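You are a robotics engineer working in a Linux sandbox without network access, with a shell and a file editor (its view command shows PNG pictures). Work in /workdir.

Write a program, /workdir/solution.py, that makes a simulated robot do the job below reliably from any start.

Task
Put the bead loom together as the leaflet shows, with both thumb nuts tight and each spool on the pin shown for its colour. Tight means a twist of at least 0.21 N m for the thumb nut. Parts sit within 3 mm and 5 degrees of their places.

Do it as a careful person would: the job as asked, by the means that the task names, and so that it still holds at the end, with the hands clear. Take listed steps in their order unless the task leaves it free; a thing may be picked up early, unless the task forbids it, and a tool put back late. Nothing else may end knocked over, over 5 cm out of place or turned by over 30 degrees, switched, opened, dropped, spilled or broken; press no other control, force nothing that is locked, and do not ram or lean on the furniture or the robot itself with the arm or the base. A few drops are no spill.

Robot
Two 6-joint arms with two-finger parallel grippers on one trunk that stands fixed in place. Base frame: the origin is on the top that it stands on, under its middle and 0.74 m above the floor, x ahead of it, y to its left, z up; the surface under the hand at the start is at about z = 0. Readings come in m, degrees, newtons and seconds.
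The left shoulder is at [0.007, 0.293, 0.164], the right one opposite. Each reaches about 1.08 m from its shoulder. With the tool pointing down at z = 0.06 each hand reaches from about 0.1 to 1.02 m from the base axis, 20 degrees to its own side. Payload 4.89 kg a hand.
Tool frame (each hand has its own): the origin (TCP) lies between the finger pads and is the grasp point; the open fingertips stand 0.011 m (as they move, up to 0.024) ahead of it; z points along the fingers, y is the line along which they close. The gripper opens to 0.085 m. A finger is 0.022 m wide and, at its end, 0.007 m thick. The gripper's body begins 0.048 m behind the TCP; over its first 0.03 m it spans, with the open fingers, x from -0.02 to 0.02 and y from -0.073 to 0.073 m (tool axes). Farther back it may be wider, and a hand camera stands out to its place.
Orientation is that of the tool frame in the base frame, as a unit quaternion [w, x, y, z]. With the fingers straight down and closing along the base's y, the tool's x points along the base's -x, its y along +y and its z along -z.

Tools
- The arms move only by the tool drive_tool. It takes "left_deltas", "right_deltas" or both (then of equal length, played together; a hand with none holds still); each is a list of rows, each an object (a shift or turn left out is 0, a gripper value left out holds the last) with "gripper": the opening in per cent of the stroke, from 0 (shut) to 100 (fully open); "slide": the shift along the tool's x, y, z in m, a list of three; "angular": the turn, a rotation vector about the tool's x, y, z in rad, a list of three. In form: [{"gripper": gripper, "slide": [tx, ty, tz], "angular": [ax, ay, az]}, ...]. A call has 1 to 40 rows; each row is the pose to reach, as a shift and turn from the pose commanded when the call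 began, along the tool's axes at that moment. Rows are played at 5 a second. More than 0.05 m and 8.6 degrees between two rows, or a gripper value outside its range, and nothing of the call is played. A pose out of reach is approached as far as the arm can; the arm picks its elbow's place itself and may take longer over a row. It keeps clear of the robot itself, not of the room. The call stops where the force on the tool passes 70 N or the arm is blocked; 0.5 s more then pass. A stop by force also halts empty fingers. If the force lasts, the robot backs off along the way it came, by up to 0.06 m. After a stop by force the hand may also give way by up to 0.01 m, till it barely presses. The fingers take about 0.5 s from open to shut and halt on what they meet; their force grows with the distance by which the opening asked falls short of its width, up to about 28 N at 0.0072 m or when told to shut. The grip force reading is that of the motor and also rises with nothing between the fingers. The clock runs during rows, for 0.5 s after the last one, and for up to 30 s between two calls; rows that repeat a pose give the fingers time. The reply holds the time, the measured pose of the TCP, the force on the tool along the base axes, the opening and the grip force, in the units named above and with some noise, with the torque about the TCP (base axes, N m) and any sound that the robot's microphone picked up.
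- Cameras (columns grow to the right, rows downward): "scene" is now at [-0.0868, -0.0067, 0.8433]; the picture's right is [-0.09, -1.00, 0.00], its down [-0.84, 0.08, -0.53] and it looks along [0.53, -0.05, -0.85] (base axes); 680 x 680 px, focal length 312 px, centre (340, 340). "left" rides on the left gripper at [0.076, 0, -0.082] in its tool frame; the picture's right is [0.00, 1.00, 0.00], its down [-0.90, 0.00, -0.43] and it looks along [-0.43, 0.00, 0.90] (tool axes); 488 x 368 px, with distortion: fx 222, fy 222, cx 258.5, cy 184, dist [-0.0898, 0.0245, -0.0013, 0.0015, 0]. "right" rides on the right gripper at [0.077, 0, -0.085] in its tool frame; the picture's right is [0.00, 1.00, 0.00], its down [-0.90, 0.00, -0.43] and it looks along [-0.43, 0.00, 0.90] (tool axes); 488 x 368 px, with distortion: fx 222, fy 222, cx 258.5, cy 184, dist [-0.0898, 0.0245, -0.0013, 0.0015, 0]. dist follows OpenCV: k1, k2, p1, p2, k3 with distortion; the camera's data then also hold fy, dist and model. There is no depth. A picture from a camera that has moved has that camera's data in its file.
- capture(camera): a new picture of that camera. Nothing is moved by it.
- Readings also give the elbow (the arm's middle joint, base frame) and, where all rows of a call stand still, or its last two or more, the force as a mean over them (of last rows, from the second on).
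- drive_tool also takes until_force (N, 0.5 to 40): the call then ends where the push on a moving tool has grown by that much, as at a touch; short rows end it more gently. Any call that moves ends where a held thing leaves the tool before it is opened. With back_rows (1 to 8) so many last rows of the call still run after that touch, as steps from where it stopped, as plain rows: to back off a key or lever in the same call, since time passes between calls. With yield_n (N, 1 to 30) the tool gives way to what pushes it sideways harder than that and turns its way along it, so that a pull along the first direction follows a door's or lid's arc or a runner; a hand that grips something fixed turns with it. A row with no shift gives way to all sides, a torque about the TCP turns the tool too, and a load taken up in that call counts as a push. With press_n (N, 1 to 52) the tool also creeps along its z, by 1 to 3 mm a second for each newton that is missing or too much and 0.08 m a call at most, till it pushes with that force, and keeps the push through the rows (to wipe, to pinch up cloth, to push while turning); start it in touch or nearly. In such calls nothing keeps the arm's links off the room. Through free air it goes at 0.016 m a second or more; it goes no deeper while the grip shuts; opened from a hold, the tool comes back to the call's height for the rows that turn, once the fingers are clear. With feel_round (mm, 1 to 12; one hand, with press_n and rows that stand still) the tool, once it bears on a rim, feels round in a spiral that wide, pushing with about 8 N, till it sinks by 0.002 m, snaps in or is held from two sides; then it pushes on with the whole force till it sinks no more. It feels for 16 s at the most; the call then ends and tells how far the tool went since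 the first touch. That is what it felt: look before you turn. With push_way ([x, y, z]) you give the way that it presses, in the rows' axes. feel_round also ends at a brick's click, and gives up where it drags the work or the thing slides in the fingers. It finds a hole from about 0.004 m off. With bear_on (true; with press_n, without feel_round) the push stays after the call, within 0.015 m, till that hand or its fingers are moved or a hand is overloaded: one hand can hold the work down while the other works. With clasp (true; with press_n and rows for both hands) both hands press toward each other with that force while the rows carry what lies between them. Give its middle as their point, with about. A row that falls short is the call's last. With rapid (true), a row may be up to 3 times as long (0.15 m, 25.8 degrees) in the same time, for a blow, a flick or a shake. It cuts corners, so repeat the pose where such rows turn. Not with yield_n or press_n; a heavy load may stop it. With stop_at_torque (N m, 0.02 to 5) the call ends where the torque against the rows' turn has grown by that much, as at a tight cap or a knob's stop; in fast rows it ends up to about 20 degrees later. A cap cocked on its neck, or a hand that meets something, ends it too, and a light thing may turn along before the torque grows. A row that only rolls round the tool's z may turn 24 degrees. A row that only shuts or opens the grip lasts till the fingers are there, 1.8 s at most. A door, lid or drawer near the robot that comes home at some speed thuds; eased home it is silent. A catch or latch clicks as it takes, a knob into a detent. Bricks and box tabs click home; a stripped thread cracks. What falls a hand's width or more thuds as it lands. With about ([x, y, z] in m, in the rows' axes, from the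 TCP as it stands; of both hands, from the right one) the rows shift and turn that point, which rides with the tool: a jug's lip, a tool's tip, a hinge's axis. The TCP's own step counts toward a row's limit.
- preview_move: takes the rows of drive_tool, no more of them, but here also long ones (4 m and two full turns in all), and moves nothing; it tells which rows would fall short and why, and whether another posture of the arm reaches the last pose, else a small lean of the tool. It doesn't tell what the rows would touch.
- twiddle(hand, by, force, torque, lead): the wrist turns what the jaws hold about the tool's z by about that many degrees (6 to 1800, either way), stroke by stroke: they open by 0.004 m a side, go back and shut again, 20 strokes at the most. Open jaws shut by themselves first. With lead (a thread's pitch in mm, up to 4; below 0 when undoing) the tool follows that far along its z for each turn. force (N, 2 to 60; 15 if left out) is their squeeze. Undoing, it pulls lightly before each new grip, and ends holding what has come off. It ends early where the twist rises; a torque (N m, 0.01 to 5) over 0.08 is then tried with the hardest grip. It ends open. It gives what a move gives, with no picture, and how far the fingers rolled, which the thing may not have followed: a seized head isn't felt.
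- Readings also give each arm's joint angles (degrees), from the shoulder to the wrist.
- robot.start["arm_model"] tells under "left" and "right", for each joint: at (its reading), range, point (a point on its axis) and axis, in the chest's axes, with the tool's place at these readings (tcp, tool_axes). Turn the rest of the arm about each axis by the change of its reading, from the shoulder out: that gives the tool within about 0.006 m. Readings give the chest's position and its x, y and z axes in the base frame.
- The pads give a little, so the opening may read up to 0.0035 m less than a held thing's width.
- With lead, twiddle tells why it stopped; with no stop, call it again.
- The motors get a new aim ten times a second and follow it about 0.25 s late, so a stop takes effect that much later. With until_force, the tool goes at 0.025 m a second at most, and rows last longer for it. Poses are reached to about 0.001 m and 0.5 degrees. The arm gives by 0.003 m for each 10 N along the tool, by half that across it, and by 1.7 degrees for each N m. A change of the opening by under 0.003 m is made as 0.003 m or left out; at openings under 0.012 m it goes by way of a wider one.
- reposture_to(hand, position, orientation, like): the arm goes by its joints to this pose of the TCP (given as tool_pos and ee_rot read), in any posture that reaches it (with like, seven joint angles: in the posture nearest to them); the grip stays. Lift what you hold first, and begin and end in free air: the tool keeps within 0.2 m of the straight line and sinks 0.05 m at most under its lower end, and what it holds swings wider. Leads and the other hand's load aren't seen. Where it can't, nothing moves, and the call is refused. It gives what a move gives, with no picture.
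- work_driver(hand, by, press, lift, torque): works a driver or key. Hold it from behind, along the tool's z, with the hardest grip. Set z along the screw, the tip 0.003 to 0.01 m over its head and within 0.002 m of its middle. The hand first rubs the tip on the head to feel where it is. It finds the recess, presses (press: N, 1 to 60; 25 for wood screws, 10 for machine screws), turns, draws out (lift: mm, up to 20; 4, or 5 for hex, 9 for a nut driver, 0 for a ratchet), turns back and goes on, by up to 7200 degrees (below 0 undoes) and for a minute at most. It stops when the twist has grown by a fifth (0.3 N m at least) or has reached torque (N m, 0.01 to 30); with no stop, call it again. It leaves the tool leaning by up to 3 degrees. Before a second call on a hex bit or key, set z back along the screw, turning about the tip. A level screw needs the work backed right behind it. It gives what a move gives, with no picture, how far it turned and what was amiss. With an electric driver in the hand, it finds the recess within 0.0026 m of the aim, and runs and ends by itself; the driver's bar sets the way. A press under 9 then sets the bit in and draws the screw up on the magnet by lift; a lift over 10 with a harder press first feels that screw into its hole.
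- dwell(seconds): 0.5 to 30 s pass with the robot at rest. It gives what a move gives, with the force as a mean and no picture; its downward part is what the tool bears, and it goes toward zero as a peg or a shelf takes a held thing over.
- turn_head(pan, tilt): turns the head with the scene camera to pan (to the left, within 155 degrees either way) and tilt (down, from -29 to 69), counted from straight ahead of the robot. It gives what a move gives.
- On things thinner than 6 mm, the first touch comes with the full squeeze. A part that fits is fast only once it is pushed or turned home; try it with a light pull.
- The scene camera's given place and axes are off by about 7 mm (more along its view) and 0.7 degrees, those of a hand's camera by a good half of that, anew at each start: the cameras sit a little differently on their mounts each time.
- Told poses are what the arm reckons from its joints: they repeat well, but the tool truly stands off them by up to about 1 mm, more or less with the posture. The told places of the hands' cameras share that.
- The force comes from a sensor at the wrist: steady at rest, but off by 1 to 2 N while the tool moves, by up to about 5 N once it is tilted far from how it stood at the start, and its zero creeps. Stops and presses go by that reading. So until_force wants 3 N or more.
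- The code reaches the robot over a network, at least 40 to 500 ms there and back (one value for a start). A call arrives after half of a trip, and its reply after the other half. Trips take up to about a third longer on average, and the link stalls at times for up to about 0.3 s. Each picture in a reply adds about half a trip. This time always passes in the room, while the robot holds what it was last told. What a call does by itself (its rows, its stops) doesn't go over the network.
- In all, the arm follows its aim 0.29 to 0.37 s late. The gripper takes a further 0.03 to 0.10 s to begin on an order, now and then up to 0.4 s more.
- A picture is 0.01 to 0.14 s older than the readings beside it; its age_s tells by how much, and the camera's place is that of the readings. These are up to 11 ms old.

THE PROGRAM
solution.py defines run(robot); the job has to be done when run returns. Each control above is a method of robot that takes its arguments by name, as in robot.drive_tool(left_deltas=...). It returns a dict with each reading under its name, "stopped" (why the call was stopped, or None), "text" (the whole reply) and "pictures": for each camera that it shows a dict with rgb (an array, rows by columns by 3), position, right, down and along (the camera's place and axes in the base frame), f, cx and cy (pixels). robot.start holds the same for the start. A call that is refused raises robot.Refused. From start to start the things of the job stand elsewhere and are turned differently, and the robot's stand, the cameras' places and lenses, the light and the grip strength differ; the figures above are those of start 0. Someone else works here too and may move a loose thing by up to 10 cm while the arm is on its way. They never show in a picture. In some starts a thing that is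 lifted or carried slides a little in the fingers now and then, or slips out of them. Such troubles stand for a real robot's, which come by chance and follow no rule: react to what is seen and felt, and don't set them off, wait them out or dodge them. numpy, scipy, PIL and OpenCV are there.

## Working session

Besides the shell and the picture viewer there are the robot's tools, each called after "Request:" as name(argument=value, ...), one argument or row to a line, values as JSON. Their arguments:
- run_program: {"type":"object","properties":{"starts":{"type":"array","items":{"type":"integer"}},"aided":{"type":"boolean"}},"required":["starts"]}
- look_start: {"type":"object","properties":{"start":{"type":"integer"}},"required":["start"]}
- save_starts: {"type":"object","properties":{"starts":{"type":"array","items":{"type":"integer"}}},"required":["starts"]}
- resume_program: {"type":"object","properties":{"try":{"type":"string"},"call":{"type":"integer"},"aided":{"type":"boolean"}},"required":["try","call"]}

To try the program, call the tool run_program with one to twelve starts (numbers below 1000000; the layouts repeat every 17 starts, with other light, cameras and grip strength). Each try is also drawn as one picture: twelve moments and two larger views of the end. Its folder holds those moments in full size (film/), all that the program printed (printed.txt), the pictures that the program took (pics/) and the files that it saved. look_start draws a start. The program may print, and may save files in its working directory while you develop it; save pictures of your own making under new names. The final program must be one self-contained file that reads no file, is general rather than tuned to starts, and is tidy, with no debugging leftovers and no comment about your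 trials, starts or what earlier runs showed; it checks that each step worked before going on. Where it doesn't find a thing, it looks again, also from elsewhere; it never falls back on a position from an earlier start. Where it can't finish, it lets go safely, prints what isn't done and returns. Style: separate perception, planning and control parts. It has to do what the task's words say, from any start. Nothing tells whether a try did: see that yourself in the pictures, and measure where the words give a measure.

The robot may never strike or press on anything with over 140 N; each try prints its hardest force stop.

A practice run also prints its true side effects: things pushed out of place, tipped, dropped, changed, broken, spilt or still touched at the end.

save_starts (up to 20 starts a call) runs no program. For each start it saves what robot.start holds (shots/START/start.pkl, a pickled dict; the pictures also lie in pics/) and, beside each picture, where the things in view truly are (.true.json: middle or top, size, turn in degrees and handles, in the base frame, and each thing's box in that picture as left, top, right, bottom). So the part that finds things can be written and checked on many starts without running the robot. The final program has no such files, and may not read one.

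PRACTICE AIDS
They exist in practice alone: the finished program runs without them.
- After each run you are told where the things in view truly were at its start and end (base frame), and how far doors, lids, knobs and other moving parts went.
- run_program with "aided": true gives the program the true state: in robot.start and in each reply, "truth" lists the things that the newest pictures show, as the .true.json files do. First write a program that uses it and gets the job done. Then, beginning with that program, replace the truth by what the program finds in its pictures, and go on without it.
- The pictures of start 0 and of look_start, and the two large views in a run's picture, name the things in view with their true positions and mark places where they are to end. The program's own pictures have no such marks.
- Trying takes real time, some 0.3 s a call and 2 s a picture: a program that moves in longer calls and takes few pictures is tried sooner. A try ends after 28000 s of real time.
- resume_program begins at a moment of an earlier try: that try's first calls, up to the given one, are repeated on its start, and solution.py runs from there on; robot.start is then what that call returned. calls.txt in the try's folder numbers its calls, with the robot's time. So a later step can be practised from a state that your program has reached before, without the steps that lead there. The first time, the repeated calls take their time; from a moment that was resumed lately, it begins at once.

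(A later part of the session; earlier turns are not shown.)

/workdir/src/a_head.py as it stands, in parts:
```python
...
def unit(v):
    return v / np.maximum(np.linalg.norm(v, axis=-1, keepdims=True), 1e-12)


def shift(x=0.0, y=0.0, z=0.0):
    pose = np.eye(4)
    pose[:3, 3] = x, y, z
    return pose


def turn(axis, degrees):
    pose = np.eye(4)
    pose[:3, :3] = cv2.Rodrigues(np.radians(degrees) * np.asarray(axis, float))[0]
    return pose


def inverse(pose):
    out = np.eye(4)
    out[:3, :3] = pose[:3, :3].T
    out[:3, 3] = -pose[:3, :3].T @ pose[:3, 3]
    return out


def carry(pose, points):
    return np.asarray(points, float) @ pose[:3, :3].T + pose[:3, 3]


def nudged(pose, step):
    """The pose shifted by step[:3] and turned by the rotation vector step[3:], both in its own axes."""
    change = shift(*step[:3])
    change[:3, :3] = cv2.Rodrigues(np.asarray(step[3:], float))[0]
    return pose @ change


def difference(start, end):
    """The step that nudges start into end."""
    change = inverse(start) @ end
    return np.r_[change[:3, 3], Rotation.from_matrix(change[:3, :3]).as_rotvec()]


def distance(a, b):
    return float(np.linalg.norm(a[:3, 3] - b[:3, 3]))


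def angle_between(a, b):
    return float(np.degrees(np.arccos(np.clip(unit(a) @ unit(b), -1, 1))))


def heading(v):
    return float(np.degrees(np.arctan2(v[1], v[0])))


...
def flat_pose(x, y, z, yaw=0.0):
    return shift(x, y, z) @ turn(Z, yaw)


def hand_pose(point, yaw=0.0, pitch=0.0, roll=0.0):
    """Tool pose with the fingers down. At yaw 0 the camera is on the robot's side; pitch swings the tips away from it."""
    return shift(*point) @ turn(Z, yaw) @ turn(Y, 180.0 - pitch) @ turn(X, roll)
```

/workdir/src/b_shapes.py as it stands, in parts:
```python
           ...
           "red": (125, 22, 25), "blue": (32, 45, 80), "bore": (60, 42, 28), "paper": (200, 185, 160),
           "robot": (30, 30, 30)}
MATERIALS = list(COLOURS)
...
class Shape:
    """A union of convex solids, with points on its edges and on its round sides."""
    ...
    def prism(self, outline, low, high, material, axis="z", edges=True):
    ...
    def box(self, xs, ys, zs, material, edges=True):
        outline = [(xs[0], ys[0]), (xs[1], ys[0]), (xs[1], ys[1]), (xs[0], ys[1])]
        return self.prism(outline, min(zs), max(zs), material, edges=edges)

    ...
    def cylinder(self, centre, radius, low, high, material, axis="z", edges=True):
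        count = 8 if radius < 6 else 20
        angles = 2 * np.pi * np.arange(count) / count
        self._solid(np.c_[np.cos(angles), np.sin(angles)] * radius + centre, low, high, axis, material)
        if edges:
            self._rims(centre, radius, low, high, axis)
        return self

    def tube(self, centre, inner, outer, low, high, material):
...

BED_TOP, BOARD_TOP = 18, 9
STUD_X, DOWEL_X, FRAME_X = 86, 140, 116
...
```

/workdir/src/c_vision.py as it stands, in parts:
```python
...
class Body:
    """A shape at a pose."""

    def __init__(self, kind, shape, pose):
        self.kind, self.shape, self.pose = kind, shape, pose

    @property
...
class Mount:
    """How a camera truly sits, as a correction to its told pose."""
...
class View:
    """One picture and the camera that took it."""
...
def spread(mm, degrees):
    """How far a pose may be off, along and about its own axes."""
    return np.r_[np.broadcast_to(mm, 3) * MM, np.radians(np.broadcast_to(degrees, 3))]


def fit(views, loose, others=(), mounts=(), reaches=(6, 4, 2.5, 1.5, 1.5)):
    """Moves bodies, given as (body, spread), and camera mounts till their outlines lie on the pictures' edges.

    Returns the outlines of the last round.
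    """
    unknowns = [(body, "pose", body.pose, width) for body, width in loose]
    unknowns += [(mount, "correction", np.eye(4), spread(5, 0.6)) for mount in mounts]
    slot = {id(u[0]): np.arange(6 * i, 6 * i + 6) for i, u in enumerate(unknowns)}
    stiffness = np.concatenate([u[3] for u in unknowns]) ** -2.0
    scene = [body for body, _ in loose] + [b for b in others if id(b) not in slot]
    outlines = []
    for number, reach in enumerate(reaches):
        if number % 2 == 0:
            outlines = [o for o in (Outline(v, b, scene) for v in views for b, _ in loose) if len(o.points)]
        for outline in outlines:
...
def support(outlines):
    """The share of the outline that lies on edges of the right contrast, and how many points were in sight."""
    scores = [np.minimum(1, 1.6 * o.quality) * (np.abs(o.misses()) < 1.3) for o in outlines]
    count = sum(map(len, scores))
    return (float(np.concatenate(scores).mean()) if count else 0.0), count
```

View /workdir/pics/a.png

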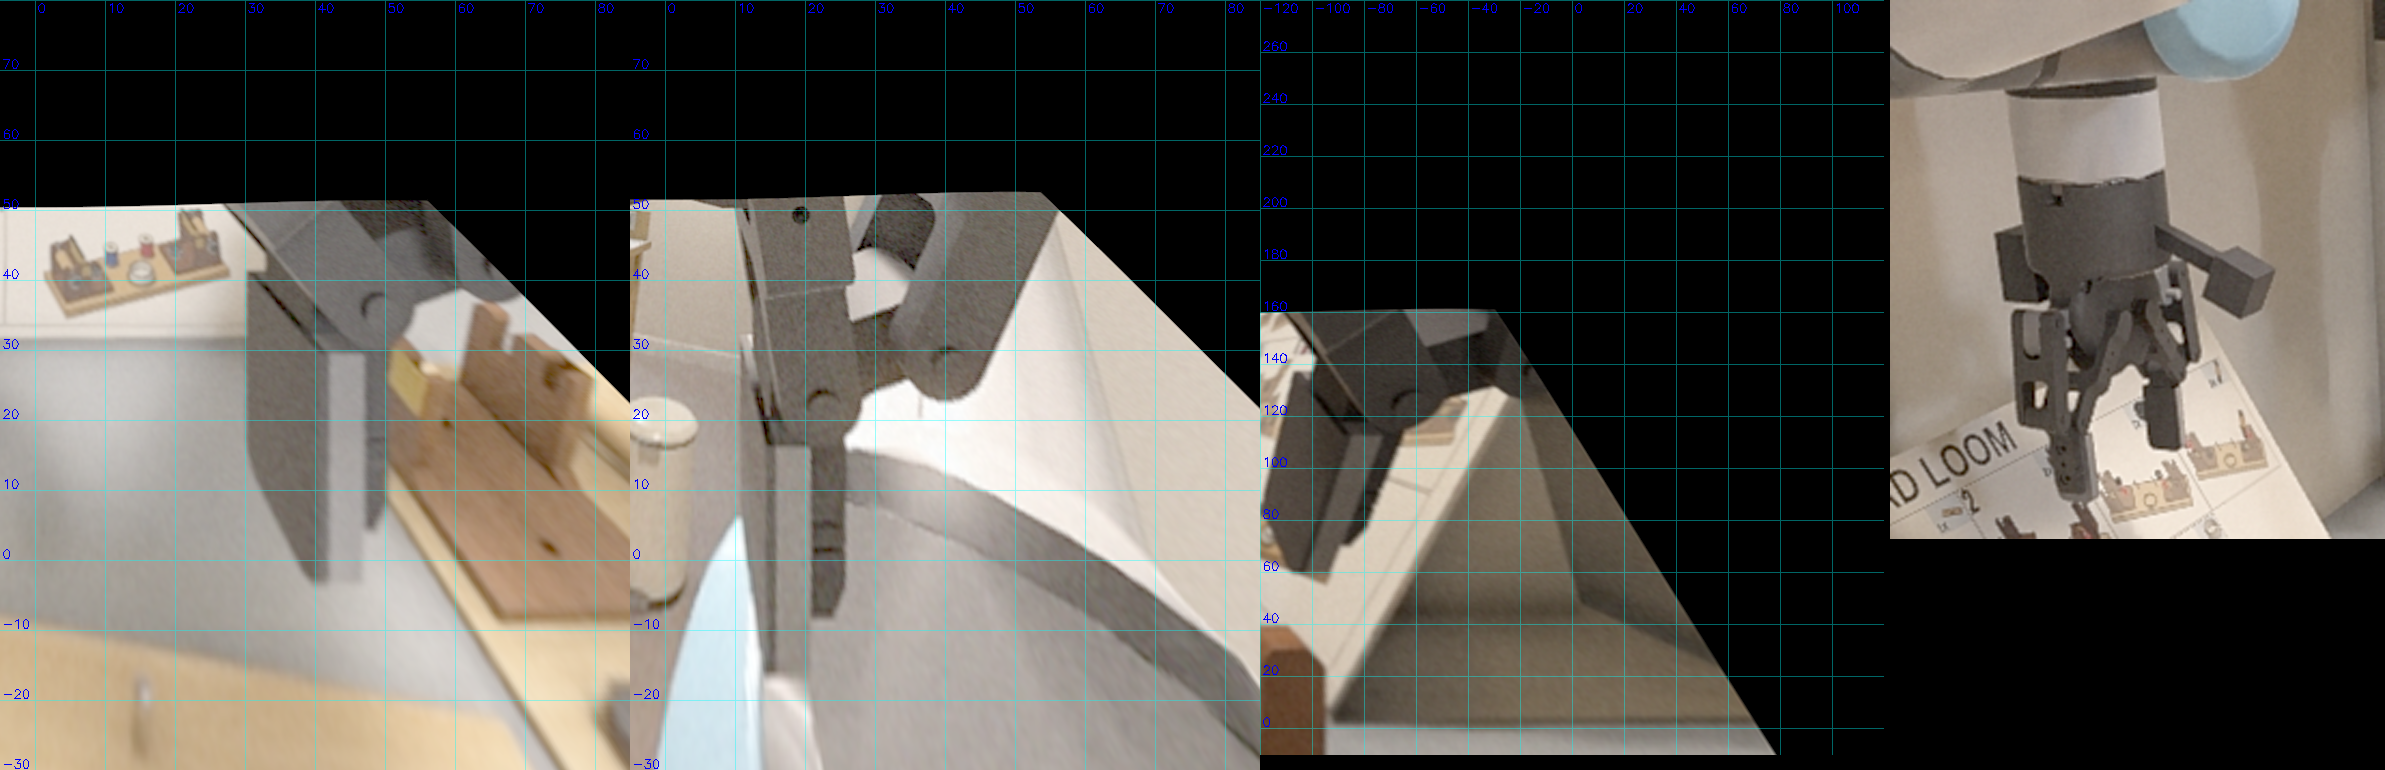

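```bash
cd /workdir; python3 - <<'EOF'
s=open('src/b_shapes.py').read()
s=s[:s.index('BED_TOP, BOARD_TOP')]
s+='''BED_TOP, BOARD_TOP, PLATE_TOP, CHEEK_TOP = 18, 9, 9, 70
STUD_X, STUD_TOP, DOWEL_X, DOWEL_TOP, FRAME_X = 85, 37, 140, 28, 115
PIN_X, PIN_Y, PIN_TOP, RING_Y, RING_TOP = 38, 36, 48, -24.5, 24
ROLLER_SLOT_X, ROLLER_SLOT_FLOOR, COMB_SLOT_X, COMB_SLOT_FLOOR = 32, 46, 7, 54


def bed_shape():
    shape = Shape(4).box((-172, 172), (-60, 60), (0, BED_TOP), "pine")
    shape.spacing = 2.5
    for end in (-1, 1):
        shape.cylinder((end * STUD_X, 0), 3, BED_TOP, STUD_TOP - 1.5, "steel")
        shape.cylinder((end * DOWEL_X, 0), 3.75, BED_TOP, DOWEL_TOP, "pine", edges=False)
        shape.cylinder((end * PIN_X, PIN_Y), 2.5, BED_TOP, PIN_TOP - 1, "steel")
    return shape.tube((0, RING_Y), 25, 28, BED_TOP, RING_TOP, "brass")


def board_shape():
    return Shape(5).box((-120, 120), (-110, 110), (0, BOARD_TOP), "pine")


def frame_shape():
    """The cheeks are at the +x end."""
    shape = Shape().box((-50, 50), (-42, 42), (0, PLATE_TOP), "walnut")
    for side in (-1, 1):
        low, high = sorted((32 * side, 42 * side))
        for outline in ([(-9, 9), (-2, 9), (-2, 16)], [(-2, 9), (50, 9), (50, 46), (-2, 46)],
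                        [(-2, 46), (27.5, 46), (27.5, 54), (-2, 54)],
                        [(-2, 54), (3.7, 54), (3.7, 68), (2.5, 70), (-2, 70)],
                        [(10.3, 54), (27.5, 54), (27.5, 68), (26, 70), (12, 70), (10.3, 68)],
                        [(36.5, 46), (50, 46), (50, 66), (46, 70), (38, 70), (36.5, 68)]):
            shape.prism(outline, low, high, "walnut", "y")
        shape.box((-2, 16.5), (42 * side, 44 * side), (46, CHEEK_TOP), "brass")
    return shape


def nut_shape():
    return Shape(2).cylinder((0, 0), 13.4, 5, 16, "black").cylinder((0, 0), 10, 0, 5, "black")


def roller_shape():
    """The axle runs along y through the origin."""
    shape = Shape(2).cylinder((0, 0), 11, -30.5, 30.5, "drum", "y")
    for low, high in ((-47, -30.5), (30.5, 47)):
        shape.cylinder((0, 0), 4, low, high, "steel", "y")
    for low, high in ((-57, -47), (47, 57)):
        shape.cylinder((0, 0), 11.7, low, high, "black", "y")
    return shape


def comb_shape():
    shape = Shape(2).box((-2.5, 2.5), (-41.5, 41.5), (0, 26), "brass")
    return shape.cylinder((0, 28.5), 2.9, -36, 36, "spring", "y")


def spool_shape(colour):
    """The bore runs along z through the origin."""
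    shape = Shape(2).cylinder((0, 0), 12.6, -16, 16, colour)
    for end in (-1, 1):
        shape.cylinder((0, 0), 13.5, *sorted((16 * end, 18 * end)), "cream")
        shape.cylinder((0, 0), 4.2, *sorted((18 * end, 18.05 * end)), "bore")
    return shape


def dish_shape():
    return Shape().tube((0, 0), 21, 23.8, 0, 20, "china").cylinder((0, 0), 21.5, 0, 3, "china", edges=False)


def leaflet_shape():
    """The origin is the middle of the front foot; the printed face looks towards -x and leans back by 30 degrees."""
    return Shape(8).prism([(0, 0), (193, 0), (153, 265)], -210, 210, "paper", "y")


def tip_reach(opening):
    """How far the fingertips stand ahead of the tool's origin."""
    sine = (opening / 2 - 0.0057) / 0.0575
    return 0.011 + 0.0575 * (np.sqrt(1 - sine ** 2) - 0.765)


def hand_shape(opening):
    """The gripper and its camera in the tool frame."""
    half, tip = opening / 2 / MM, tip_reach(opening) / MM
    swing = (42.6 - half) / 42.6
    shape = Shape(4)
    for side in (-1, 1):
        for width, outline in (
                (11, [(half, tip), (half + 7, tip), (half + 7, tip - 38), (half, tip - 38)]),
                (8, [(half + 7, tip - 4), (half + 12, tip - 7), (half + 13, tip - 40), (half + 7, tip - 40)]),
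                (19.5, [(half + 1, tip - 41), (half + 13, tip - 40), (half + 16, tip - 48), (20, -85), (6, -80)]),
                (13.5, [(half + 10, tip - 44), (half + 29, tip - 45), (half + 33, tip - 50),
                        (73 - 7 * swing, -88 + 14 * swing), (28, -92)])):
            shape.prism([(side * y, z) for y, z in outline], -width, width, "robot", "x")
    shape.spacing = 8
    shape.cylinder((0, 0), 40, -200, -66, "robot").box((-55, -35), (-15, 15), (-130, -90), "robot")
    return shape.box((35, 102), (-16, 16), (-125, -92), "robot")


SHAPES = {"bed": bed_shape(), "board": board_shape(), "frame": frame_shape(), "nut": nut_shape(),
          "roller": roller_shape(), "comb": comb_shape(), "red": spool_shape("red"), "blue": spool_shape("blue"),
          "dish": dish_shape(), "leaflet": leaflet_shape()}
'''
s=s.replace('''"robot": (30, 30, 30)}''','''"drum": (195, 138, 72), "spring": (95, 80, 60), "robot": (30, 30, 30)}''')
open('src/b_shapes.py','w').write(s)
s=open('src/c_vision.py').read()
s=s.replace('''    def __init__(self, kind, shape, pose):
        self.kind, self.shape, self.pose = kind, shape, pose
''','''    def __init__(self, kind, pose, shape=None):
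        self.kind, self.pose, self.shape = kind, pose, shape or SHAPES[kind]
''').replace("spread(5, 0.6)","spread((4, 4, 8), 0.6)")
open('src/c_vision.py','w').write(s)
EOF
cat > src/e_plan.py <<'EOF'


# ======================================================================================================
# Planning: kinematics, clearance and grasps
# ======================================================================================================

class Chain:
    """The kinematics of one arm."""

    def __init__(self, model, chest):
        self.live = [i for i, axis in enumerate(model["axis"]) if any(axis)]
        self.rest, self.limits = np.array(model["at"])[self.live], np.array(model["range"])[self.live]
        self.points = carry(chest, model["point"])[self.live]
        self.axes = unit(np.array(model["axis"])[self.live] @ chest[:3, :3].T)
        tool = shift(*model["tcp"])
        tool[:3, :3] = Rotation.from_matrix(np.array(model["tool_axes"]).T).as_matrix()
        self.tool = chest @ tool

    def forward(self, joints):
        """The tool's pose, and a point on each joint's axis with that axis."""
        rotation, offset = np.eye(3), np.zeros(3)
        points, axes = np.zeros((6, 3)), np.zeros((6, 3))
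        for i, change in enumerate(np.radians(joints - self.rest)):
            points[i], axes[i] = rotation @ self.points[i] + offset, rotation @ self.axes[i]
            rotation = rotation @ cv2.Rodrigues(change * self.axes[i])[0]
            offset = points[i] - rotation @ self.points[i]
        pose = shift(*offset)
        pose[:3, :3] = rotation
        return pose @ self.tool, points, axes

    def solve(self, pose, joints):
        """The joint angles near the given ones that reach the pose, whatever their limits; None if there are none."""
        for _ in range(40):
            tool, points, axes = self.forward(joints)
            error = np.r_[pose[:3, 3] - tool[:3, 3], 0.3 * cv2.Rodrigues(pose[:3, :3] @ tool[:3, :3].T)[0][:, 0]]
            if np.abs(error).max() < 2e-4:
                return joints
            jacobian = np.c_[np.cross(axes, tool[:3, 3] - points), 0.3 * axes].T
            step = np.degrees(jacobian.T @ np.linalg.solve(jacobian @ jacobian.T + 1e-5 * np.eye(6), error))
            joints = joints + step * min(1.0, 20 / np.abs(step).max())
        return None


def line_of_poses(start, end, step=0.035, swing=7.5):
    """Evenly spaced poses on the straight way from start (left out) to end."""
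    change = difference(start, end)
    count = int(np.ceil(max(np.linalg.norm(change[:3]) / step, np.degrees(np.linalg.norm(change[3:])) / swing, 1e-6)))
    return [nudged(start, change * k / count) for k in range(1, count + 1)]
EOF
cat > src/f_control.py <<'EOF'


# ======================================================================================================
# Control
# ======================================================================================================

STROKE = 0.085
CAMERA_IN_TOOL = shift(0.0766, 0, -0.085) @ turn(Y, -25.5) @ turn(Z, 90)


class Link:
    """The robot and its latest readings."""

    def __init__(self, robot):
        self.robot, self.readings = robot, dict(robot.start)

    def call(self, name, **arguments):
        reply = getattr(self.robot, name)(**arguments)
        if name not in ("capture", "preview_move"):
            self.readings.update(reply)
        return reply


class Arm:
    """One arm with its gripper and camera."""

    def __init__(self, link, side):
        self.link, self.side, self.mount = link, side, Mount()
        chest = shift(*link.readings["chest position"])
        self.chain = Chain(link.readings["arm_model"][side], chest)

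    def reading(self, name):
        return self.link.readings[f"{self.side}_{name}"]

    @property
    def pose(self):
        pose = shift(*self.reading("tool_pos"))
        pose[:3, :3] = Rotation.from_quat(np.roll(self.reading("ee_rot"), -1)).as_matrix()
        return pose

    @property
    def joints(self):
        return np.array(self.reading("joint angles"))[self.chain.live]

    @property
    def opening(self):
        return self.reading("opening")

    @property
    def force(self):
        return np.array(self.reading("contact_force"))

    def rows(self, poses, openings=None):
        start, rows = self.pose, []
        for i, pose in enumerate(poses):
            step = difference(start, pose)
            rows.append({"slide": step[:3].tolist(), "angular": step[3:].tolist()})
            if openings is not None and openings[i] is not None:
                rows[-1]["gripper"] = float(np.clip(100 * openings[i] / STROKE, 0, 100))
        return {f"{self.side}_deltas": rows}

    def play(self, poses, openings=None, **options):
        return self.link.call("drive_tool", **self.rows(poses, openings), **options)

    def slide(self, pose, opening=None, step=0.035, rest=1, **options):
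        poses = line_of_poses(self.pose, pose, step) + [pose] * rest
        return self.play(poses, [opening] * len(poses), **options)

    def grip(self, opening):
        rows = [{"gripper": float(np.clip(100 * opening / STROKE, 0, 100))}]
        return self.link.call("drive_tool", **{f"{self.side}_deltas": rows})

    def hand(self):
        return Body("hand", self.pose, hand_shape(self.opening))

    def look(self):
        picture = self.link.call("capture", camera=self.side)["pictures"][self.side]
        return View(picture, self.mount, [self.hand()])
EOF
cat > dev/build.sh <<'EOF'
#!/bin/bash
# build.sh [extra file appended]
cd /workdir; cat src/*.py $@ > solution.py; python3 -c "import ast;ast.parse(open('/workdir/solution.py').read())" && wc -l solution.py
EOF
chmod +x dev/build.sh
cat > dev/exp1.py <<'EOF'

def run(robot):
    np.set_printoptions(precision=4,suppress=True,linewidth=200)
    link=Link(robot); L,R=Arm(link,'left'),Arm(link,'right')
    def st(a,T=None,r=None):
        print(a.side,a.pose[:3,3]*1000,'err',None if T is None else np.round(difference(T,a.pose)*[1e3,1e3,1e3,57,57,57],2),'F',a.force,a.opening,r and r['stopped'])
    T=hand_pose((0.3,0.1,0.2)); 
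    for rest in (0,1,2):
        T=hand_pose((0.3,0.1+0.1*(rest%2),0.2),30*(rest%2)); r=L.slide(T,rest=rest); st(L,T)
        link.call('dwell',seconds=0.5); st(L,T); link.call('dwell',seconds=1.0); st(L,T)
        L.slide(T); st(L,T)
    R.slide(hand_pose((0.33,-0.35,0.2)))
    for p,yaw,pitch in (((0.229,-0.422,0.03),0,0),((0.18,-0.422,0.03),0,0),((0.18,-0.422,0.03),180,30),((0.18,-0.422,0.03),0,-30)):
        r=link.call('preview_move',**R.rows([hand_pose((0.3,-0.35,0.15),yaw/2),hand_pose(np.array(p)+(0,0,.1),yaw,pitch),hand_pose(p,yaw,pitch)]))
        print({k:v for k,v in r.items() if k!='truth'})
        print(R.chain.solve(hand_pose(p,yaw,pitch),R.joints))
    for op in (0.085,0.03,0.01):
        T=hand_pose((0.36,-0.02,0.045)); L.slide(hand_pose((0.35,-0.02,0.12)),op); L.slide(T,rest=2); st(L,T)
        r=L.slide(shift(0,0,-.05)@T,step=0.002,until_force=4); st(L,None,r); print(tip_reach(L.opening))
        link.call('dwell',seconds=0.5); st(L)
        if op==0.03: print(r['text'])
        T=shift(0,0,.02)@L.pose; L.slide(T); st(L,T)
    L.slide(hand_pose((0.35,-0.02,0.15)))
EOF
dev/build.sh dev/exp1.py
```

```text
641 solution.py
```

Request:
run_program(
  starts=[1],
)

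```text
start 1: the program ran to its end; ended at 51 s after 33 calls; force stops 0; side effects: none; picture: runs/004_start1/film.png
truly, at the start (base frame, m): loom bed middle [0.222, -0.025, 0.024], turned -82.0 degrees; end frame middle [0.335, 0.222, 0.044], turned 0.0 degrees; warp roller middle [0.335, 0.314, 0.021], turned -90.0 degrees; spring comb middle [0.335, 0.38, 0.025], turned -90.0 degrees; thread spool middle [0.243, 0.338, 0.027], turned -112.0 degrees; end frame middle [0.335, -0.292, 0.044], turned 0.0 degrees; warp roller middle [0.335, -0.384, 0.021], turned -90.0 degrees; spring comb middle [0.335, -0.45, 0.025], turned -90.0 degrees; thread spool middle [0.25, -0.321, 0.027], turned -50.0 degrees; bead dish middle [0.229, -0.422, 0.019], turned -90.0 degrees; thumb nut middle [0.251, 0.201, 0.017], turned 166.0 degrees; thumb nut middle [0.202, -0.264, 0.017], turned 121.0 degrees; leaflet middle [0.525, -0.035, 0.133], turned -90.0 degrees; parts board middle [0.295, -0.36, 0.009], turned -90.0 degrees; parts board middle [0.295, 0.29, 0.009], turned -90.0 degrees
truly, at the end (base frame, m): loom bed middle [0.222, -0.025, 0.024], turned -82.0 degrees; end frame middle [0.335, 0.222, 0.044], turned 0.0 degrees; warp roller middle [0.335, 0.314, 0.021], turned -90.0 degrees; spring comb middle [0.335, 0.38, 0.025], turned -90.0 degrees; thread spool middle [0.243, 0.338, 0.027], turned -112.0 degrees; end frame middle [0.335, -0.292, 0.044], turned 0.0 degrees; warp roller middle [0.335, -0.384, 0.021], turned -90.0 degrees; spring comb middle [0.335, -0.45, 0.025], turned -90.0 degrees; thread spool middle [0.25, -0.321, 0.027], turned -50.0 degrees; bead dish middle [0.229, -0.422, 0.019], turned -90.0 degrees; thumb nut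 middle [0.251, 0.201, 0.017], turned 166.0 degrees; thumb nut middle [0.202, -0.264, 0.017], turned 121.0 degrees; leaflet middle [0.525, -0.035, 0.133], turned -90.0 degrees; parts board middle [0.295, -0.36, 0.009], turned -90.0 degrees; parts board middle [0.295, 0.29, 0.009], turned -90.0 degrees
, 'pictures': {}}
[-34.2304 -24.3217 157.578  107.7273 106.3376 -30.5118]
left [360.9 -18.7  45.3] err [-0.9   1.3  -0.3  -0.11 -0.23  0.  ] F [-0.1 -0.2  0.5] 0.0853 None
left [359.6 -20.6  11. ] err None F [0.5 0.1 1.2] 0.0853 stopped in row 20 (left hand): the force on the tool changed by as much as was asked; the commanded pose now lies on the row's line, as far along as the tool got
0.011068685717785421
left [359.6 -20.6  11. ] err None F [ 0.2 -0.1  1.2] 0.0853 None
left [360.5 -19.9  30.6] err [-0.9   0.7   0.4  -0.11  0.    0.  ] F [-0.1 -0.2 -0.6] 0.0853 None
left [360.2 -20.1  44.9] err [-0.2  -0.1   0.1   0.    0.23  0.  ] F [-0.3  0.   0.4] 0.0299 None
left [360.5 -20.3  23.6] err None F [ 0.6 -0.4  1.3] 0.0299 stopped in row 13 (left hand): the force on the tool changed by as much as was asked; the commanded pose now lies on the row's line, as far along as the tool got
0.023763601310899683
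left [360.5 -20.3  23.6] err None F [ 0.4 -0.2  0.8] 0.0299 None
clock: 37.9
left_tool_pos: [0.3605, -0.0203, 0.0236]
left_ee_rot: [-0.002, 0.0, 1.0, 0.0]
left_contact_force: [0.6, -0.4, 1.3]
left_torque: [0.06, 0.05, 0.0]
left_opening: 0.0299
left_grasp_force: 0.1
left_joint angles: [41.1, 21.6, 0.0, 116.9, 138.3, 89.9, 41.1]
left_elbow: [0.173, 0.3121, 0.5591]
right_tool_pos: [0.3294, -0.3498, 0.2]
right_ee_rot: [0.0, 0.0, 1.0, 0.0]
right_contact_force: [1.0, -0.1, 0.5]
right_torque: [0.02, 0.13, 0.0]
right_opening: 0.0853
right_grasp_force: 0.1
right_joint angles: [-14.2, -34.6, 0.0, 135.2, 100.5, 90.0, -14.2]
right_elbow: [-0.1721, -0.3538, 0.5139]
left joints allow a turn about the tool's z of: [210.0, -130.0]
chest position: [-0.0002, 0.0001, 0.164]
chest axes: [[1.0, 0.0, 0.0], [0.0, 1.0, 0.0], [0.0, 0.0, 1.0]]
stopped in row 13 (left hand): the force on the tool changed by as much as was asked; the commanded pose now lies on the row's line, as far along as the tool got
left [360.4 -20.3  43.9] err [ 0.1  0.  -0.3  0.   0.   0. ] F [-0.1 -0.4 -0.6] 0.0299 None
left [360.2 -20.   44.7] err [-0.2   0.    0.3   0.23 -0.34 -0.  ] F [ 0.4 -0.3  0.3] 0.0099 None
left [360.4 -19.9  24.5] err None F [ 0.1 -0.2  1.1] 0.0099 stopped in row 12 (left hand): the force on the tool changed by as much as was asked; the commanded pose now lies on the row's line, as far along as the tool got
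0.02450760848759223
left [360.5 -19.9  24.5] err None F [ 0.2 -0.1  0.7] 0.0099 None
left [359.8 -20.   44.6] err [ 0.7  -0.1  -0.1  -0.34  0.11 -0.  ] F [0.3 0.1 0. ] 0.0099 None
```

```bash
cd /workdir; cat $(ls -d runs/* | tail -1)/printed.txt | grep -v "^right_\|^chest\|elbow" | cut -c1-900
```

```text
left [300.  100.4 199.9] err [ 0.    0.4   0.1   0.11 -0.23 -0.11] F [ 0.5 -0.2  0. ] 0.0853 None
left [300.1 100.3 200. ] err [-0.1   0.3   0.   -0.   -0.11 -0.11] F [ 0.6 -0.1 -0.2] 0.0853 None
left [300.1 100.3 200. ] err [-0.1   0.3   0.   -0.   -0.11 -0.11] F [ 0.9 -0.1  0.1] 0.0853 None
left [300.1 100.3 200. ] err [-0.1   0.3   0.   -0.   -0.11 -0.11] F [ 0.7 -0.3  0.2] 0.0853 None
left [299.7 199.2 199.7] err [ 0.66 -0.54  0.3  -0.06  0.22  0.45] F [0.6 0.  0.2] 0.0853 None
left [299.7 199.2 200. ] err [ 0.66 -0.54  0.   -0.09  0.33  0.45] F [ 0.7 -0.2  0. ] 0.0853 None
left [299.7 199.2 200. ] err [ 0.66 -0.54  0.   -0.09  0.33  0.45] F [ 0.7 -0.2  0.2] 0.0853 None
left [300.4 200.6 199.9] err [-0.65  0.32  0.1   0.06 -0.22 -0.13] F [ 0.3 -0.5  0. ] 0.0853 None
left [300.2  99.6 200. ] err [-0.2  -0.4   0.    0.    0.34  0.  ] F [ 0.1 -0.1  0.1] 0.0853 None
left [300.2  99.6 199.9] err [-0.2  -0.4   0.1   0.    0.34  0.  ] F [0.2 0.2 0. ] 0.0853 None
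left [300.2  99.6 199.9] err [-0.2  -0.4   0.1   0.    0.34  0.  ] F [0.1 0.2 0. ] 0.0853 None
left [300.1  99.6 199.9] err [-0.1  -0.4   0.1  -0.11 -0.23  0.  ] F [ 0.3  0.4 -0.1] 0.0853 None
{'stopped': None, 'text': "right hand would fall short: row 2, 3 (row 2: the arm would meet the robot's body; short by 0.032 m and 0.0 degrees; no clear posture reaches the last pose from here; it does with the tool turned by [-21.0, 21.0, 0.0] degrees about the base axes)", 'right hand would fall short': "row 2, 3 (row 2: the arm would meet the robot's body; short by 0.032 m and 0.0 degrees; no clear posture reaches the last pose from here; it does with the tool turned by [-21.0, 21.0, 0.0] degrees about the base axes)", 'pictures': {}}
[-53.0385 -63.2835 165.5046 102.2087  90.0009 -53.0428]
{'stopped': None, 'text': "right hand would fall short: row 2, 3 (row 2: the arm would meet the robot's body; short by 0.072 m and 0.0 degrees; no clear posture reaches the last pose from here)", 'right hand would fall short': "row 2, 3 (row 2: the arm would meet the robot's body; short by 0.072 m and 0.0 degrees; no clear posture reaches the last pose from here)", 'pictures': {}}
None
{'stopped': None, 'text': 'right hand would fall short: row 2, 3 (row 2: joint 6 at its end (1 is at the shoulder); short by 0.055 m and 36.0 degrees; another posture of the arm reaches the last pose)', 'right hand would fall short': 'row 2, 3 (row 2: joint 6 at its end (1 is at the shoulder); short by 0.055 m and 36.0 degrees; another posture of the arm reaches the last pose)', 'pictures': {}}
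[-34.2226 -24.3795 157.5854 107.6749 106.336  149.4961]
{'stopped': None, 'text': "right hand would fall short: row 2, 3 (row 2: the arm would meet the robot's body; short by 0.032 m and 7.0 degrees; no clear posture reaches the last pose from here; it does with the tool turned by [-13.0, 0.0, 8.0] degrees about the base axes)", 'right hand would fall short': "row 2, 3 (row 2: the arm would meet the robot's body; short by 0.032 m and 7.0 degrees; no clear posture reaches the last pose from here; it does with the tool turned by [-13.0, 0.0, 8.0] degrees about the base axes)", 'pictures': {}}
[-34.2304 -24.3217 157.578  107.7273 106.3376 -30.5118]
left [360.9 -18.7  45.3] err [-0.9   1.3  -0.3  -0.11 -0.23  0.  ] F [-0.1 -0.2  0.5] 0.0853 None
left [359.6 -20.6  11. ] err None F [0.5 0.1 1.2] 0.0853 stopped in row 20 (left hand): the force on the tool changed by as much as was asked; the commanded pose now lies on the row's line, as far along as the tool got
0.011068685717785421
left [359.6 -20.6  11. ] err None F [ 0.2 -0.1  1.2] 0.0853 None
left [360.5 -19.9  30.6] err [-0.9   0.7   0.4  -0.11  0.    0.  ] F [-0.1 -0.2 -0.6] 0.0853 None
left [360.2 -20.1  44.9] err [-0.2  -0.1   0.1   0.    0.23  0.  ] F [-0.3  0.   0.4] 0.0299 None
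left [360.5 -20.3  23.6] err None F [ 0.6 -0.4  1.3] 0.0299 stopped in row 13 (left hand): the force on the tool changed by as much as was asked; the commanded pose now lies on the row's line, as far along as the tool got
0.023763601310899683
left [360.5 -20.3  23.6] err None F [ 0.4 -0.2  0.8] 0.0299 None
clock: 37.9
left_tool_pos: [0.3605, -0.0203, 0.0236]
left_ee_rot: [-0.002, 0.0, 1.0, 0.0]
left_contact_force: [0.6, -0.4, 1.3]
left_torque: [0.06, 0.05, 0.0]
left_opening: 0.0299
left_grasp_force: 0.1
left_joint angles: [41.1, 21.6, 0.0, 116.9, 138.3, 89.9, 41.1]
left joints allow a turn about the tool's z of: [210.0, -130.0]
stopped in row 13 (left hand): the force on the tool changed by as much as was asked; the commanded pose now lies on the row's line, as far along as the tool got
left [360.4 -20.3  43.9] err [ 0.1  0.  -0.3  0.   0.   0. ] F [-0.1 -0.4 -0.6] 0.0299 None
left [360.2 -20.   44.7] err [-0.2   0.    0.3   0.23 -0.34 -0.  ] F [ 0.4 -0.3  0.3] 0.0099 None
left [360.4 -19.9  24.5] err None F [ 0.1 -0.2  1.1] 0.0099 stopped in row 12 (left hand): the force on the tool changed by as much as was asked; the commanded pose now lies on the row's line, as far along as the tool got
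0.02450760848759223
left [360.5 -19.9  24.5] err None F [ 0.2 -0.1  0.7] 0.0099 None
left [359.8 -20.   44.6] err [ 0.7  -0.1  -0.1  -0.34  0.11 -0.  ] F [0.3 0.1 0. ] 0.0099 None
```

```bash
cd /workdir
python3 - <<'EOF'
s=open('/workdir/src/f_control.py').read()
s=s.replace('''        self.chain = Chain(link.readings["arm_model"][side], chest)
''','''        self.chain = Chain(link.readings["arm_model"][side], chest)
        self.aim = self.pose
''').replace("start, rows = self.pose, []","start, rows = self.aim, []").replace('''        return self.link.call("drive_tool", **self.rows(poses, openings), **options)
''','''        reply = self.link.call("drive_tool", **self.rows(poses, openings), **options)
        if reply["stopped"]:
            way = [self.aim] + list(poses)
            fine = [p for a, b in zip(way, way[1:]) for p in [a] + line_of_poses(a, b, 0.2 * MM, 0.2)]
            self.aim = min(fine, key=lambda p: np.linalg.norm(difference(p, self.pose) * (1, 1, 1, 0.1, 0.1, 0.1)))
        else:
            self.aim = poses[-1]
        if distance(self.aim, self.pose) > 6 * MM:
            self.aim = self.pose
        return reply
''').replace("line_of_poses(self.pose, pose, step)","line_of_poses(self.aim, pose, step)")
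open('/workdir/src/f_control.py','w').write(s)
EOF
cat > dev/expcommon.py <<'EOF'

import pickle
np.set_printoptions(precision=2,suppress=True,linewidth=200)
def show(T): return f"({T[0,3]*1000:.2f},{T[1,3]*1000:.2f},{T[2,3]*1000:.2f}) yaw {heading(T[:3,0]):.2f} tilt {angle_between(T[:3,2],Z):.2f}"
def st(a,tag='',r=None):
    d=a.pose[:3,3]-a.aim[:3,3]
    print(tag,a.side,a.pose[:3,3]*1000,'yaw %.1f'%heading(-a.pose[:3,0]),'err',d*1000,np.degrees(difference(a.aim,a.pose)[3:]),'F',a.force,'T',a.reading('torque'),'op %.1f'%(a.opening*1000),a.reading('grasp_force'),r and r['stopped'] and r['stopped'][:90], r and [l for l in r['text'].split('\n') if 'sound' in l or 'heard' in l] or '')
def truth(link,side,name):
    r=link.call('capture',camera=side)
    return [(t['centre'],t['yaw'],t['tilt']) for t in r['truth'] if t['name']==name]
def eye(target,dist,yaw,pitch):
    T=hand_pose((0,0,0),yaw,pitch); C=T@CAMERA_IN_TOOL
    return shift(*(np.array(target)-dist*C[:3,2]-C[:3,3]))@T
REST=spread((8,8,.2),(.1,.1,5))
EOF
cat > dev/exp2.py <<'EOF'
def run(robot):
    link=Link(robot); L,R=Arm(link,'left'),Arm(link,'right')
    bed=Body('bed',flat_pose(.222,-.025,0,-82)); board=Body('board',flat_pose(.295,.29,0,-90)); fr=Body('frame',flat_pose(.335,.222,.009,0)); nut=Body('nut',flat_pose(.251,.201,.009))
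    L.slide(hand_pose((.35,.05,.28)))
    V=[]
    for t,d,yaw in (((.25,.1,0),.3,0),((.25,.05,0),.28,80),((.25,.15,0),.28,-80),((.25,.15,0),.21,0)):
        L.slide(eye(t,d,yaw,-5)); V.append(L.look())
    o=fit(V,[(bed,REST),(board,REST),(fr,REST),(nut,REST)],[],[L.mount],reaches=(12,10,6,4,2.5,1.5,1.5))
    print(show(bed.pose),show(fr.pose),show(nut.pose),difference(np.eye(4),L.mount.correction)*1000,support(o))
    g=shift(7*MM,-38*MM,66.5*MM)@hand_pose((0,0,0),0)
    L.slide(shift(0,0,.05)@fr.pose@g,0.085); v=L.look()
    o=fit([v],[(fr,REST)],[bed,board,nut]); print('frame',show(fr.pose),support(o))
    L.slide(shift(0,0,.035)@fr.pose@g,0.034)
    r=L.slide(fr.pose@g,step=.005,until_force=6); st(L,'at frame',r)
    r=L.grip(0); st(L,'grip',r)
    held=inverse(L.pose)@fr.pose
    r=L.slide(shift(0,0,.07)@L.aim,step=.015); st(L,'lift',r)
    seat=turn(Z,180)@shift(FRAME_X*MM,0,BED_TOP*MM)
    r=L.slide(shift(0,0,.06)@bed.pose@seat@inverse(held),step=.025)
    r=L.slide(shift(0,0,.026)@bed.pose@seat@inverse(held),step=.015); st(L,'hover',r)
    v=L.look(); fr.pose=L.pose@held
    o=fit([v],[(bed,spread((2,2,.2),(.1,.1,.5))),(fr,spread((3,1,3),(1,3,1)))],[board,nut])
    print('bed',show(bed.pose),'held change',difference(L.pose@held,fr.pose)*[1e3,1e3,1e3,57,57,57],support([a for a in o if a.body is bed]),support([a for a in o if a.body is fr]))
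    held=inverse(L.pose)@fr.pose
    goal=bed.pose@seat@inverse(held)
    r=L.slide(shift(0,0,.021)@goal,step=.003); st(L,'pre',r)
    r=L.slide(shift(0,0,-.002)@goal,step=.002,until_force=5); st(L,'in',r); print('left',(L.pose[2,3]-goal[2,3])*1000)
    r=L.grip(.034); st(L,'rel',r)
    L.slide(shift(0,0,.06)@L.aim,step=.015); v=L.look(); fr.pose=bed.pose@seat
    o=fit([v],[(bed,spread((2,2,.2),(.1,.1,.5))),(fr,spread(3,3))],[board,nut]); print('seated',show(inverse(bed.pose)@fr.pose),show(bed.pose))
    g=hand_pose((0,0,(6+23.8)*MM),0); nut.pose=flat_pose(*nut.place,20)
    L.slide(shift(0,0,.12)@nut.pose@g,.085)
    L.slide(shift(0,0,.04)@nut.pose@g,.06); v=L.look()
    o=fit([v],[(nut,REST)],[bed,board,fr]); print('nut',show(nut.pose),support(o))
    L.slide(shift(0,0,.02)@nut.pose@g,.042)
    r=L.slide(nut.pose@g,step=.004,until_force=6); st(L,'at nut',r)
    r=L.grip(0); st(L,'grip',r)
    held=inverse(L.pose)@nut.pose
    L.slide(shift(0,0,.10)@L.aim,step=.02)
    seat=shift(-STUD_X*MM,0,STUD_TOP*MM)@turn(Z,180)
    L.slide(shift(0,0,.08)@bed.pose@seat@inverse(held),step=.025)
    r=L.slide(shift(0,0,.008)@bed.pose@seat@inverse(held),step=.015); st(L,'hover',r)
    v=L.look(); nut.pose=L.pose@held
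    o=fit([v],[(bed,spread((2,2,.2),(.1,.1,.5))),(nut,spread((1,1,1),(1,2,.1)))],[board,fr])
    print('bed',show(bed.pose),'held change',difference(L.pose@held,nut.pose)*[1e3,1e3,1e3,57,57,57],support([a for a in o if a.body is bed]),support([a for a in o if a.body is nut]))
    goal=bed.pose@seat@inverse(held)
    r=L.slide(shift(0,0,.002)@goal,step=.003); st(L,'pre',r)
    r=L.slide(shift(0,0,-.012)@goal,step=.001,until_force=4); st(L,'in',r); print('nut bottom below stud top',(goal[2,3]-L.pose[2,3])*1000)
    print(truth(link,'left','thumb nut'))
    base=L.aim
    for k in range(3):
        r=L.play([L.aim@turn(Z,a) for a in (5,10,15,15)],stop_at_torque=.15); st(L,'turn',r)
        print(truth(link,'left','thumb nut'))
    print(r['text'])
EOF
dev/build.sh dev/expcommon.py dev/exp2.py; cat > dev/last.sh <<'EOF'
#!/bin/bash
cd /workdir; cat $(ls -d runs/* | tail -1)/printed.txt
EOF
chmod +x dev/last.sh
```

```text
696 solution.py
```

Request:
run_program(
  starts=[1],
  aided=true,
)

```text
start 1: the program ran to its end; ended at 65 s after 42 calls; force stops 0; side effects: loom nut is still touched; loom frame is still touched; picture: runs/005_start1/film.png
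truly, at the start (base frame, m): loom bed middle [0.222, -0.025, 0.024], turned -82.0 degrees; end frame middle [0.335, 0.222, 0.044], turned 0.0 degrees; warp roller middle [0.335, 0.314, 0.021], turned -90.0 degrees; spring comb middle [0.335, 0.38, 0.025], turned -90.0 degrees; thread spool middle [0.243, 0.338, 0.027], turned -112.0 degrees; end frame middle [0.335, -0.292, 0.044], turned 0.0 degrees; warp roller middle [0.335, -0.384, 0.021], turned -90.0 degrees; spring comb middle [0.335, -0.45, 0.025], turned -90.0 degrees; thread spool middle [0.25, -0.321, 0.027], turned -50.0 degrees; bead dish middle [0.229, -0.422, 0.019], turned -90.0 degrees; thumb nut middle [0.251, 0.201, 0.017], turned 166.0 degrees; thumb nut middle [0.202, -0.264, 0.017], turned 121.0 degrees; leaflet middle [0.525, -0.035, 0.133], turned -90.0 degrees; parts board middle [0.295, -0.36, 0.009], turned -90.0 degrees; parts board middle [0.295, 0.29, 0.009], turned -90.0 degrees
truly, at the end (base frame, m): loom bed middle [0.217, -0.026, 0.024], turned -86.0 degrees; end frame middle [0.209, 0.09, 0.053], turned 93.0 degrees; warp roller middle [0.335, 0.314, 0.021], turned -90.0 degrees; spring comb middle [0.335, 0.38, 0.025], turned -90.0 degrees; thread spool middle [0.243, 0.338, 0.027], turned -112.0 degrees; end frame middle [0.335, -0.292, 0.044], turned 0.0 degrees; warp roller middle [0.335, -0.384, 0.021], turned -90.0 degrees; spring comb middle [0.335, -0.45, 0.025], turned -90.0 degrees; thread spool middle [0.25, -0.321, 0.027], turned -50.0 degrees; bead dish middle [0.229, -0.422, 0.019], turned -90.0 degrees; thumb nut middle [0.211, 0.059, 0.042], turned -145.0 degrees; thumb nut middle [0.202, -0.264, 0.017], turned 121.0 degrees; parts board middle [0.295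, 0.29, 0.009], turned -90.0 degrees; leaflet middle [0.525, -0.035, 0.133], turned -90.0 degrees; parts board middle [0.295, -0.36, 0.009], turned -90.0 degrees
, 0.02] op 27.9 32.7 None 
hover left [212.1  56.9  75. ] yaw 97.5 err [-0.08  0.13  0.3 ] [-0.29 -0.11  0.03] F [-0.2  0.   0.5] T [-0.01, -0.03, 0.01] op 27.9 33.0 None 
bed (222.62,-26.49,-0.29) yaw -82.44 tilt 0.11 held change [ 0.11 -0.38  0.08  0.05  0.04  0.  ] (0.49834325909614563, 245) (0.2667611837387085, 34)
pre left [211.6  57.9  69. ] yaw 97.5 err [-0.47  0.21  0.42] [-0.29 -0.11  0.05] F [ 0.4 -0.5  0.3] T [0.06, 0.04, 0.0] op 27.9 32.7 None 
in left [211.7  57.9  63.5] yaw 97.5 err [-0.37  0.21 -0.08] [-0.45 -0.12  0.05] F [-0.1  0.2  0.5] T [-0.03, 0.04, 0.01] op 27.9 33.4 stopped in row 7 (left hand): the force on the tool changed by as much as was asked; the c 
nut bottom below stud top 3.07532295340289
[([0.211, 0.058, 0.042], -117.0, 0), ([0.202, -0.264, 0.017], 121.0, 0)]
turn left [211.5  57.9  63.4] yaw 82.6 err [-0.57  0.21 -0.18] [ 0.04  0.04 -0.02] F [1.  0.2 0.6] T [0.09, 0.34, 0.03] op 27.9 32.4 None 
[([0.211, 0.058, 0.042], -132.0, 0), ([0.202, -0.264, 0.017], 121.0, 0)]
turn left [211.5  58.1  63.4] yaw 73.2 err [-0.57  0.41 -0.18] [ 0.09 -0.23  0.03] F [ 1.2 -0.5  0.5] T [0.11, 0.15, -0.02] op 27.9 33.0 stopped in row 4 (left hand): the torque grew by the amount asked; the commanded pose is n 
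[([0.211, 0.059, 0.042], -141.0, 0), ([0.202, -0.264, 0.017], 121.0, 0)]
turn left [211.4  58.5  63.6] yaw 70.0 err [-0.67  0.81  0.02] [-0.07 -0.62 -0.06] F [0.1 0.4 0.6] T [0.1, -0.06, -0.03] op 27.9 33.2 stopped in row 3 (left hand): the torque grew by the amount asked; the commanded pose is n 
[([0.211, 0.059, 0.042], -145.0, 0), ([0.202, -0.264, 0.017], 121.0, 0)]
clock: 64.4
left_tool_pos: [0.2114, 0.0585, 0.0636]
left_ee_rot: [0.003, -0.574, 0.819, 0.005]
left_contact_force: [0.1, 0.4, 0.6]
left_torque: [0.1, -0.06, -0.03]
left_opening: 0.0279
left_grasp_force: 33.2
left_joint angles: [47.5, -0.1, 0.0, 136.3, 135.7, 90.4, 117.5]
left_elbow: [0.0541, 0.4161, 0.589]
right_tool_pos: [0.472, -0.4568, 0.3457]
right_ee_rot: [0.0, 0.0, 1.0, 0.0]
right_contact_force: [0.3, -0.1, 0.0]
right_torque: [0.01, 0.04, 0.01]
right_opening: 0.0853
right_grasp_force: 0.1
right_joint angles: [-24.0, -13.7, 0.0, 102.1, 88.4, 90.0, -24.0]
right_elbow: [-0.0288, -0.3729, 0.577]
left joints allow a turn about the tool's z of: [290.0, -50.0]
chest position: [-0.0002, 0.0001, 0.164]
chest axes: [[1.0, 0.0, 0.0], [0.0, 1.0, 0.0], [0.0, 0.0, 1.0]]
stopped in row 3 (left hand): the torque grew by the amount asked; the commanded pose is now the measured one
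```

```bash
cd /workdir; dev/last.sh | grep -v "^right_\|^chest\|^left_" | cut -c1-330; tail -12 $(ls -d runs/* | tail -1)/calls.txt
```

```text
(222.43,-26.59,-0.12) yaw -82.42 tilt 0.11 (336.45,222.06,9.19) yaw -0.18 tilt 0.07 (251.88,201.08,8.95) yaw 2.11 tilt 0.00 [-1.72 -5.09  3.93  6.7  -4.98  4.33] (0.7613607048988342, 3565)
frame (335.32,222.23,9.32) yaw -0.05 tilt 0.12 (0.8098613023757935, 276)
at frame left [342.2 184.4  75.8] yaw -0.1 err [-0.01  0.29  0.04] [0.1  0.06 0.07] F [ 0.4 -0.4  0.9] T [0.05, 0.04, 0.02] op 34.0 0.1 None 
grip left [342.1 184.3  76. ] yaw -0.0 err [-0.11  0.19  0.24] [-0.01 -0.05 -0.05] F [-0.2 -0.7  1.4] T [0.07, -0.03, 0.01] op 11.6 33.1 None 
lift left [341.6 183.6 145.9] yaw -0.1 err [-0.61 -0.51  0.14] [0.1  0.06 0.07] F [ 0.3  0.  -1.5] T [-0.04, 0.03, -0.03] op 11.6 33.2 None 
hover left [244.1  99.3 110.9] yaw 97.5 err [ 0.13 -0.03  0.48] [-0.06  0.14  0.08] F [ 0.2  0.1 -0.5] T [-0.02, -0.02, 0.01] op 11.6 32.8 None 
bed (222.66,-26.96,-0.13) yaw -82.48 tilt 0.12 held change [-0.4   0.12  0.35  0.2   0.36  0.2 ] (0.569972574710846, 148) (0.6038742065429688, 252)
pre left [244.4  98.3 105.2] yaw 97.5 err [ 0.15 -0.47 -0.04] [-0.3  -0.07 -0.17] F [ 0.  -0.1 -0.4] T [0.0, -0.05, 0.01] op 11.6 32.8 None 
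in left [244.6  98.7 102.6] yaw 97.4 err [ 0.35 -0.07  0.04] [-0.38  0.01 -0.  ] F [-0.3  0.8  0.7] T [0.07, 0.04, -0.05] op 11.6 32.6 stopped in row 4 (left hand): the force on the tool changed by as much as was asked; the c 
left 18.35621167008103
rel left [244.6  98.7 102.6] yaw 97.4 err [ 0.35 -0.07  0.04] [-0.38  0.01 -0.  ] F [ 0.3 -0.4  0.5] T [0.06, 0.02, 0.01] op 34.0 0.0 None 
seated (-115.49,-0.46,19.50) yaw -178.80 tilt 0.49 (222.69,-27.42,-0.17) yaw -82.46 tilt 0.11
nut (251.33,200.75,8.96) yaw 20.00 tilt 0.00 (0.8248803615570068, 60)
at nut left [251.3 200.2  38.9] yaw 20.0 err [-0.03 -0.55  0.14] [-0.09 -0.13 -0.04] F [ 0.6 -0.4  0.2] T [0.05, 0.07, 0.01] op 42.2 0.0 None 
grip left [251.3 200.2  38.9] yaw 20.0 err [-0.03 -0.55  0.14] [-0.09 -0.13 -0.04] F [ 0.6 -0.2  0.3] T [0.03, 0.07, 0.02] op 27.9 32.7 None 
hover left [212.1  56.9  75. ] yaw 97.5 err [-0.08  0.13  0.3 ] [-0.29 -0.11  0.03] F [-0.2  0.   0.5] T [-0.01, -0.03, 0.01] op 27.9 33.0 None 
bed (222.62,-26.49,-0.29) yaw -82.44 tilt 0.11 held change [ 0.11 -0.38  0.08  0.05  0.04  0.  ] (0.49834325909614563, 245) (0.2667611837387085, 34)
pre left [211.6  57.9  69. ] yaw 97.5 err [-0.47  0.21  0.42] [-0.29 -0.11  0.05] F [ 0.4 -0.5  0.3] T [0.06, 0.04, 0.0] op 27.9 32.7 None 
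in left [211.7  57.9  63.5] yaw 97.5 err [-0.37  0.21 -0.08] [-0.45 -0.12  0.05] F [-0.1  0.2  0.5] T [-0.03, 0.04, 0.01] op 27.9 33.4 stopped in row 7 (left hand): the force on the tool changed by as much as was asked; the c 
nut bottom below stud top 3.07532295340289
[([0.211, 0.058, 0.042], -117.0, 0), ([0.202, -0.264, 0.017], 121.0, 0)]
turn left [211.5  57.9  63.4] yaw 82.6 err [-0.57  0.21 -0.18] [ 0.04  0.04 -0.02] F [1.  0.2 0.6] T [0.09, 0.34, 0.03] op 27.9 32.4 None 
[([0.211, 0.058, 0.042], -132.0, 0), ([0.202, -0.264, 0.017], 121.0, 0)]
turn left [211.5  58.1  63.4] yaw 73.2 err [-0.57  0.41 -0.18] [ 0.09 -0.23  0.03] F [ 1.2 -0.5  0.5] T [0.11, 0.15, -0.02] op 27.9 33.0 stopped in row 4 (left hand): the torque grew by the amount asked; the commanded pose is n 
[([0.211, 0.059, 0.042], -141.0, 0), ([0.202, -0.264, 0.017], 121.0, 0)]
turn left [211.4  58.5  63.6] yaw 70.0 err [-0.67  0.81  0.02] [-0.07 -0.62 -0.06] F [0.1 0.4 0.6] T [0.1, -0.06, -0.03] op 27.9 33.2 stopped in row 3 (left hand): the torque grew by the amount asked; the commanded pose is n 
[([0.211, 0.059, 0.042], -145.0, 0), ([0.202, -0.264, 0.017], 121.0, 0)]
clock: 64.4
left joints allow a turn about the tool's z of: [290.0, -50.0]
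stopped in row 3 (left hand): the torque grew by the amount asked; the commanded pose is now the measured one
31 53.7 s drive_tool
32 55.6 s drive_tool
33 55.8 s capture
34 57.5 s drive_tool
35 59.6 s drive_tool
36 59.8 s capture
37 61.5 s drive_tool
38 61.6 s capture
39 63.0 s drive_tool
40 63.2 s capture
41 64.4 s drive_tool
42 64.5 s capture
```

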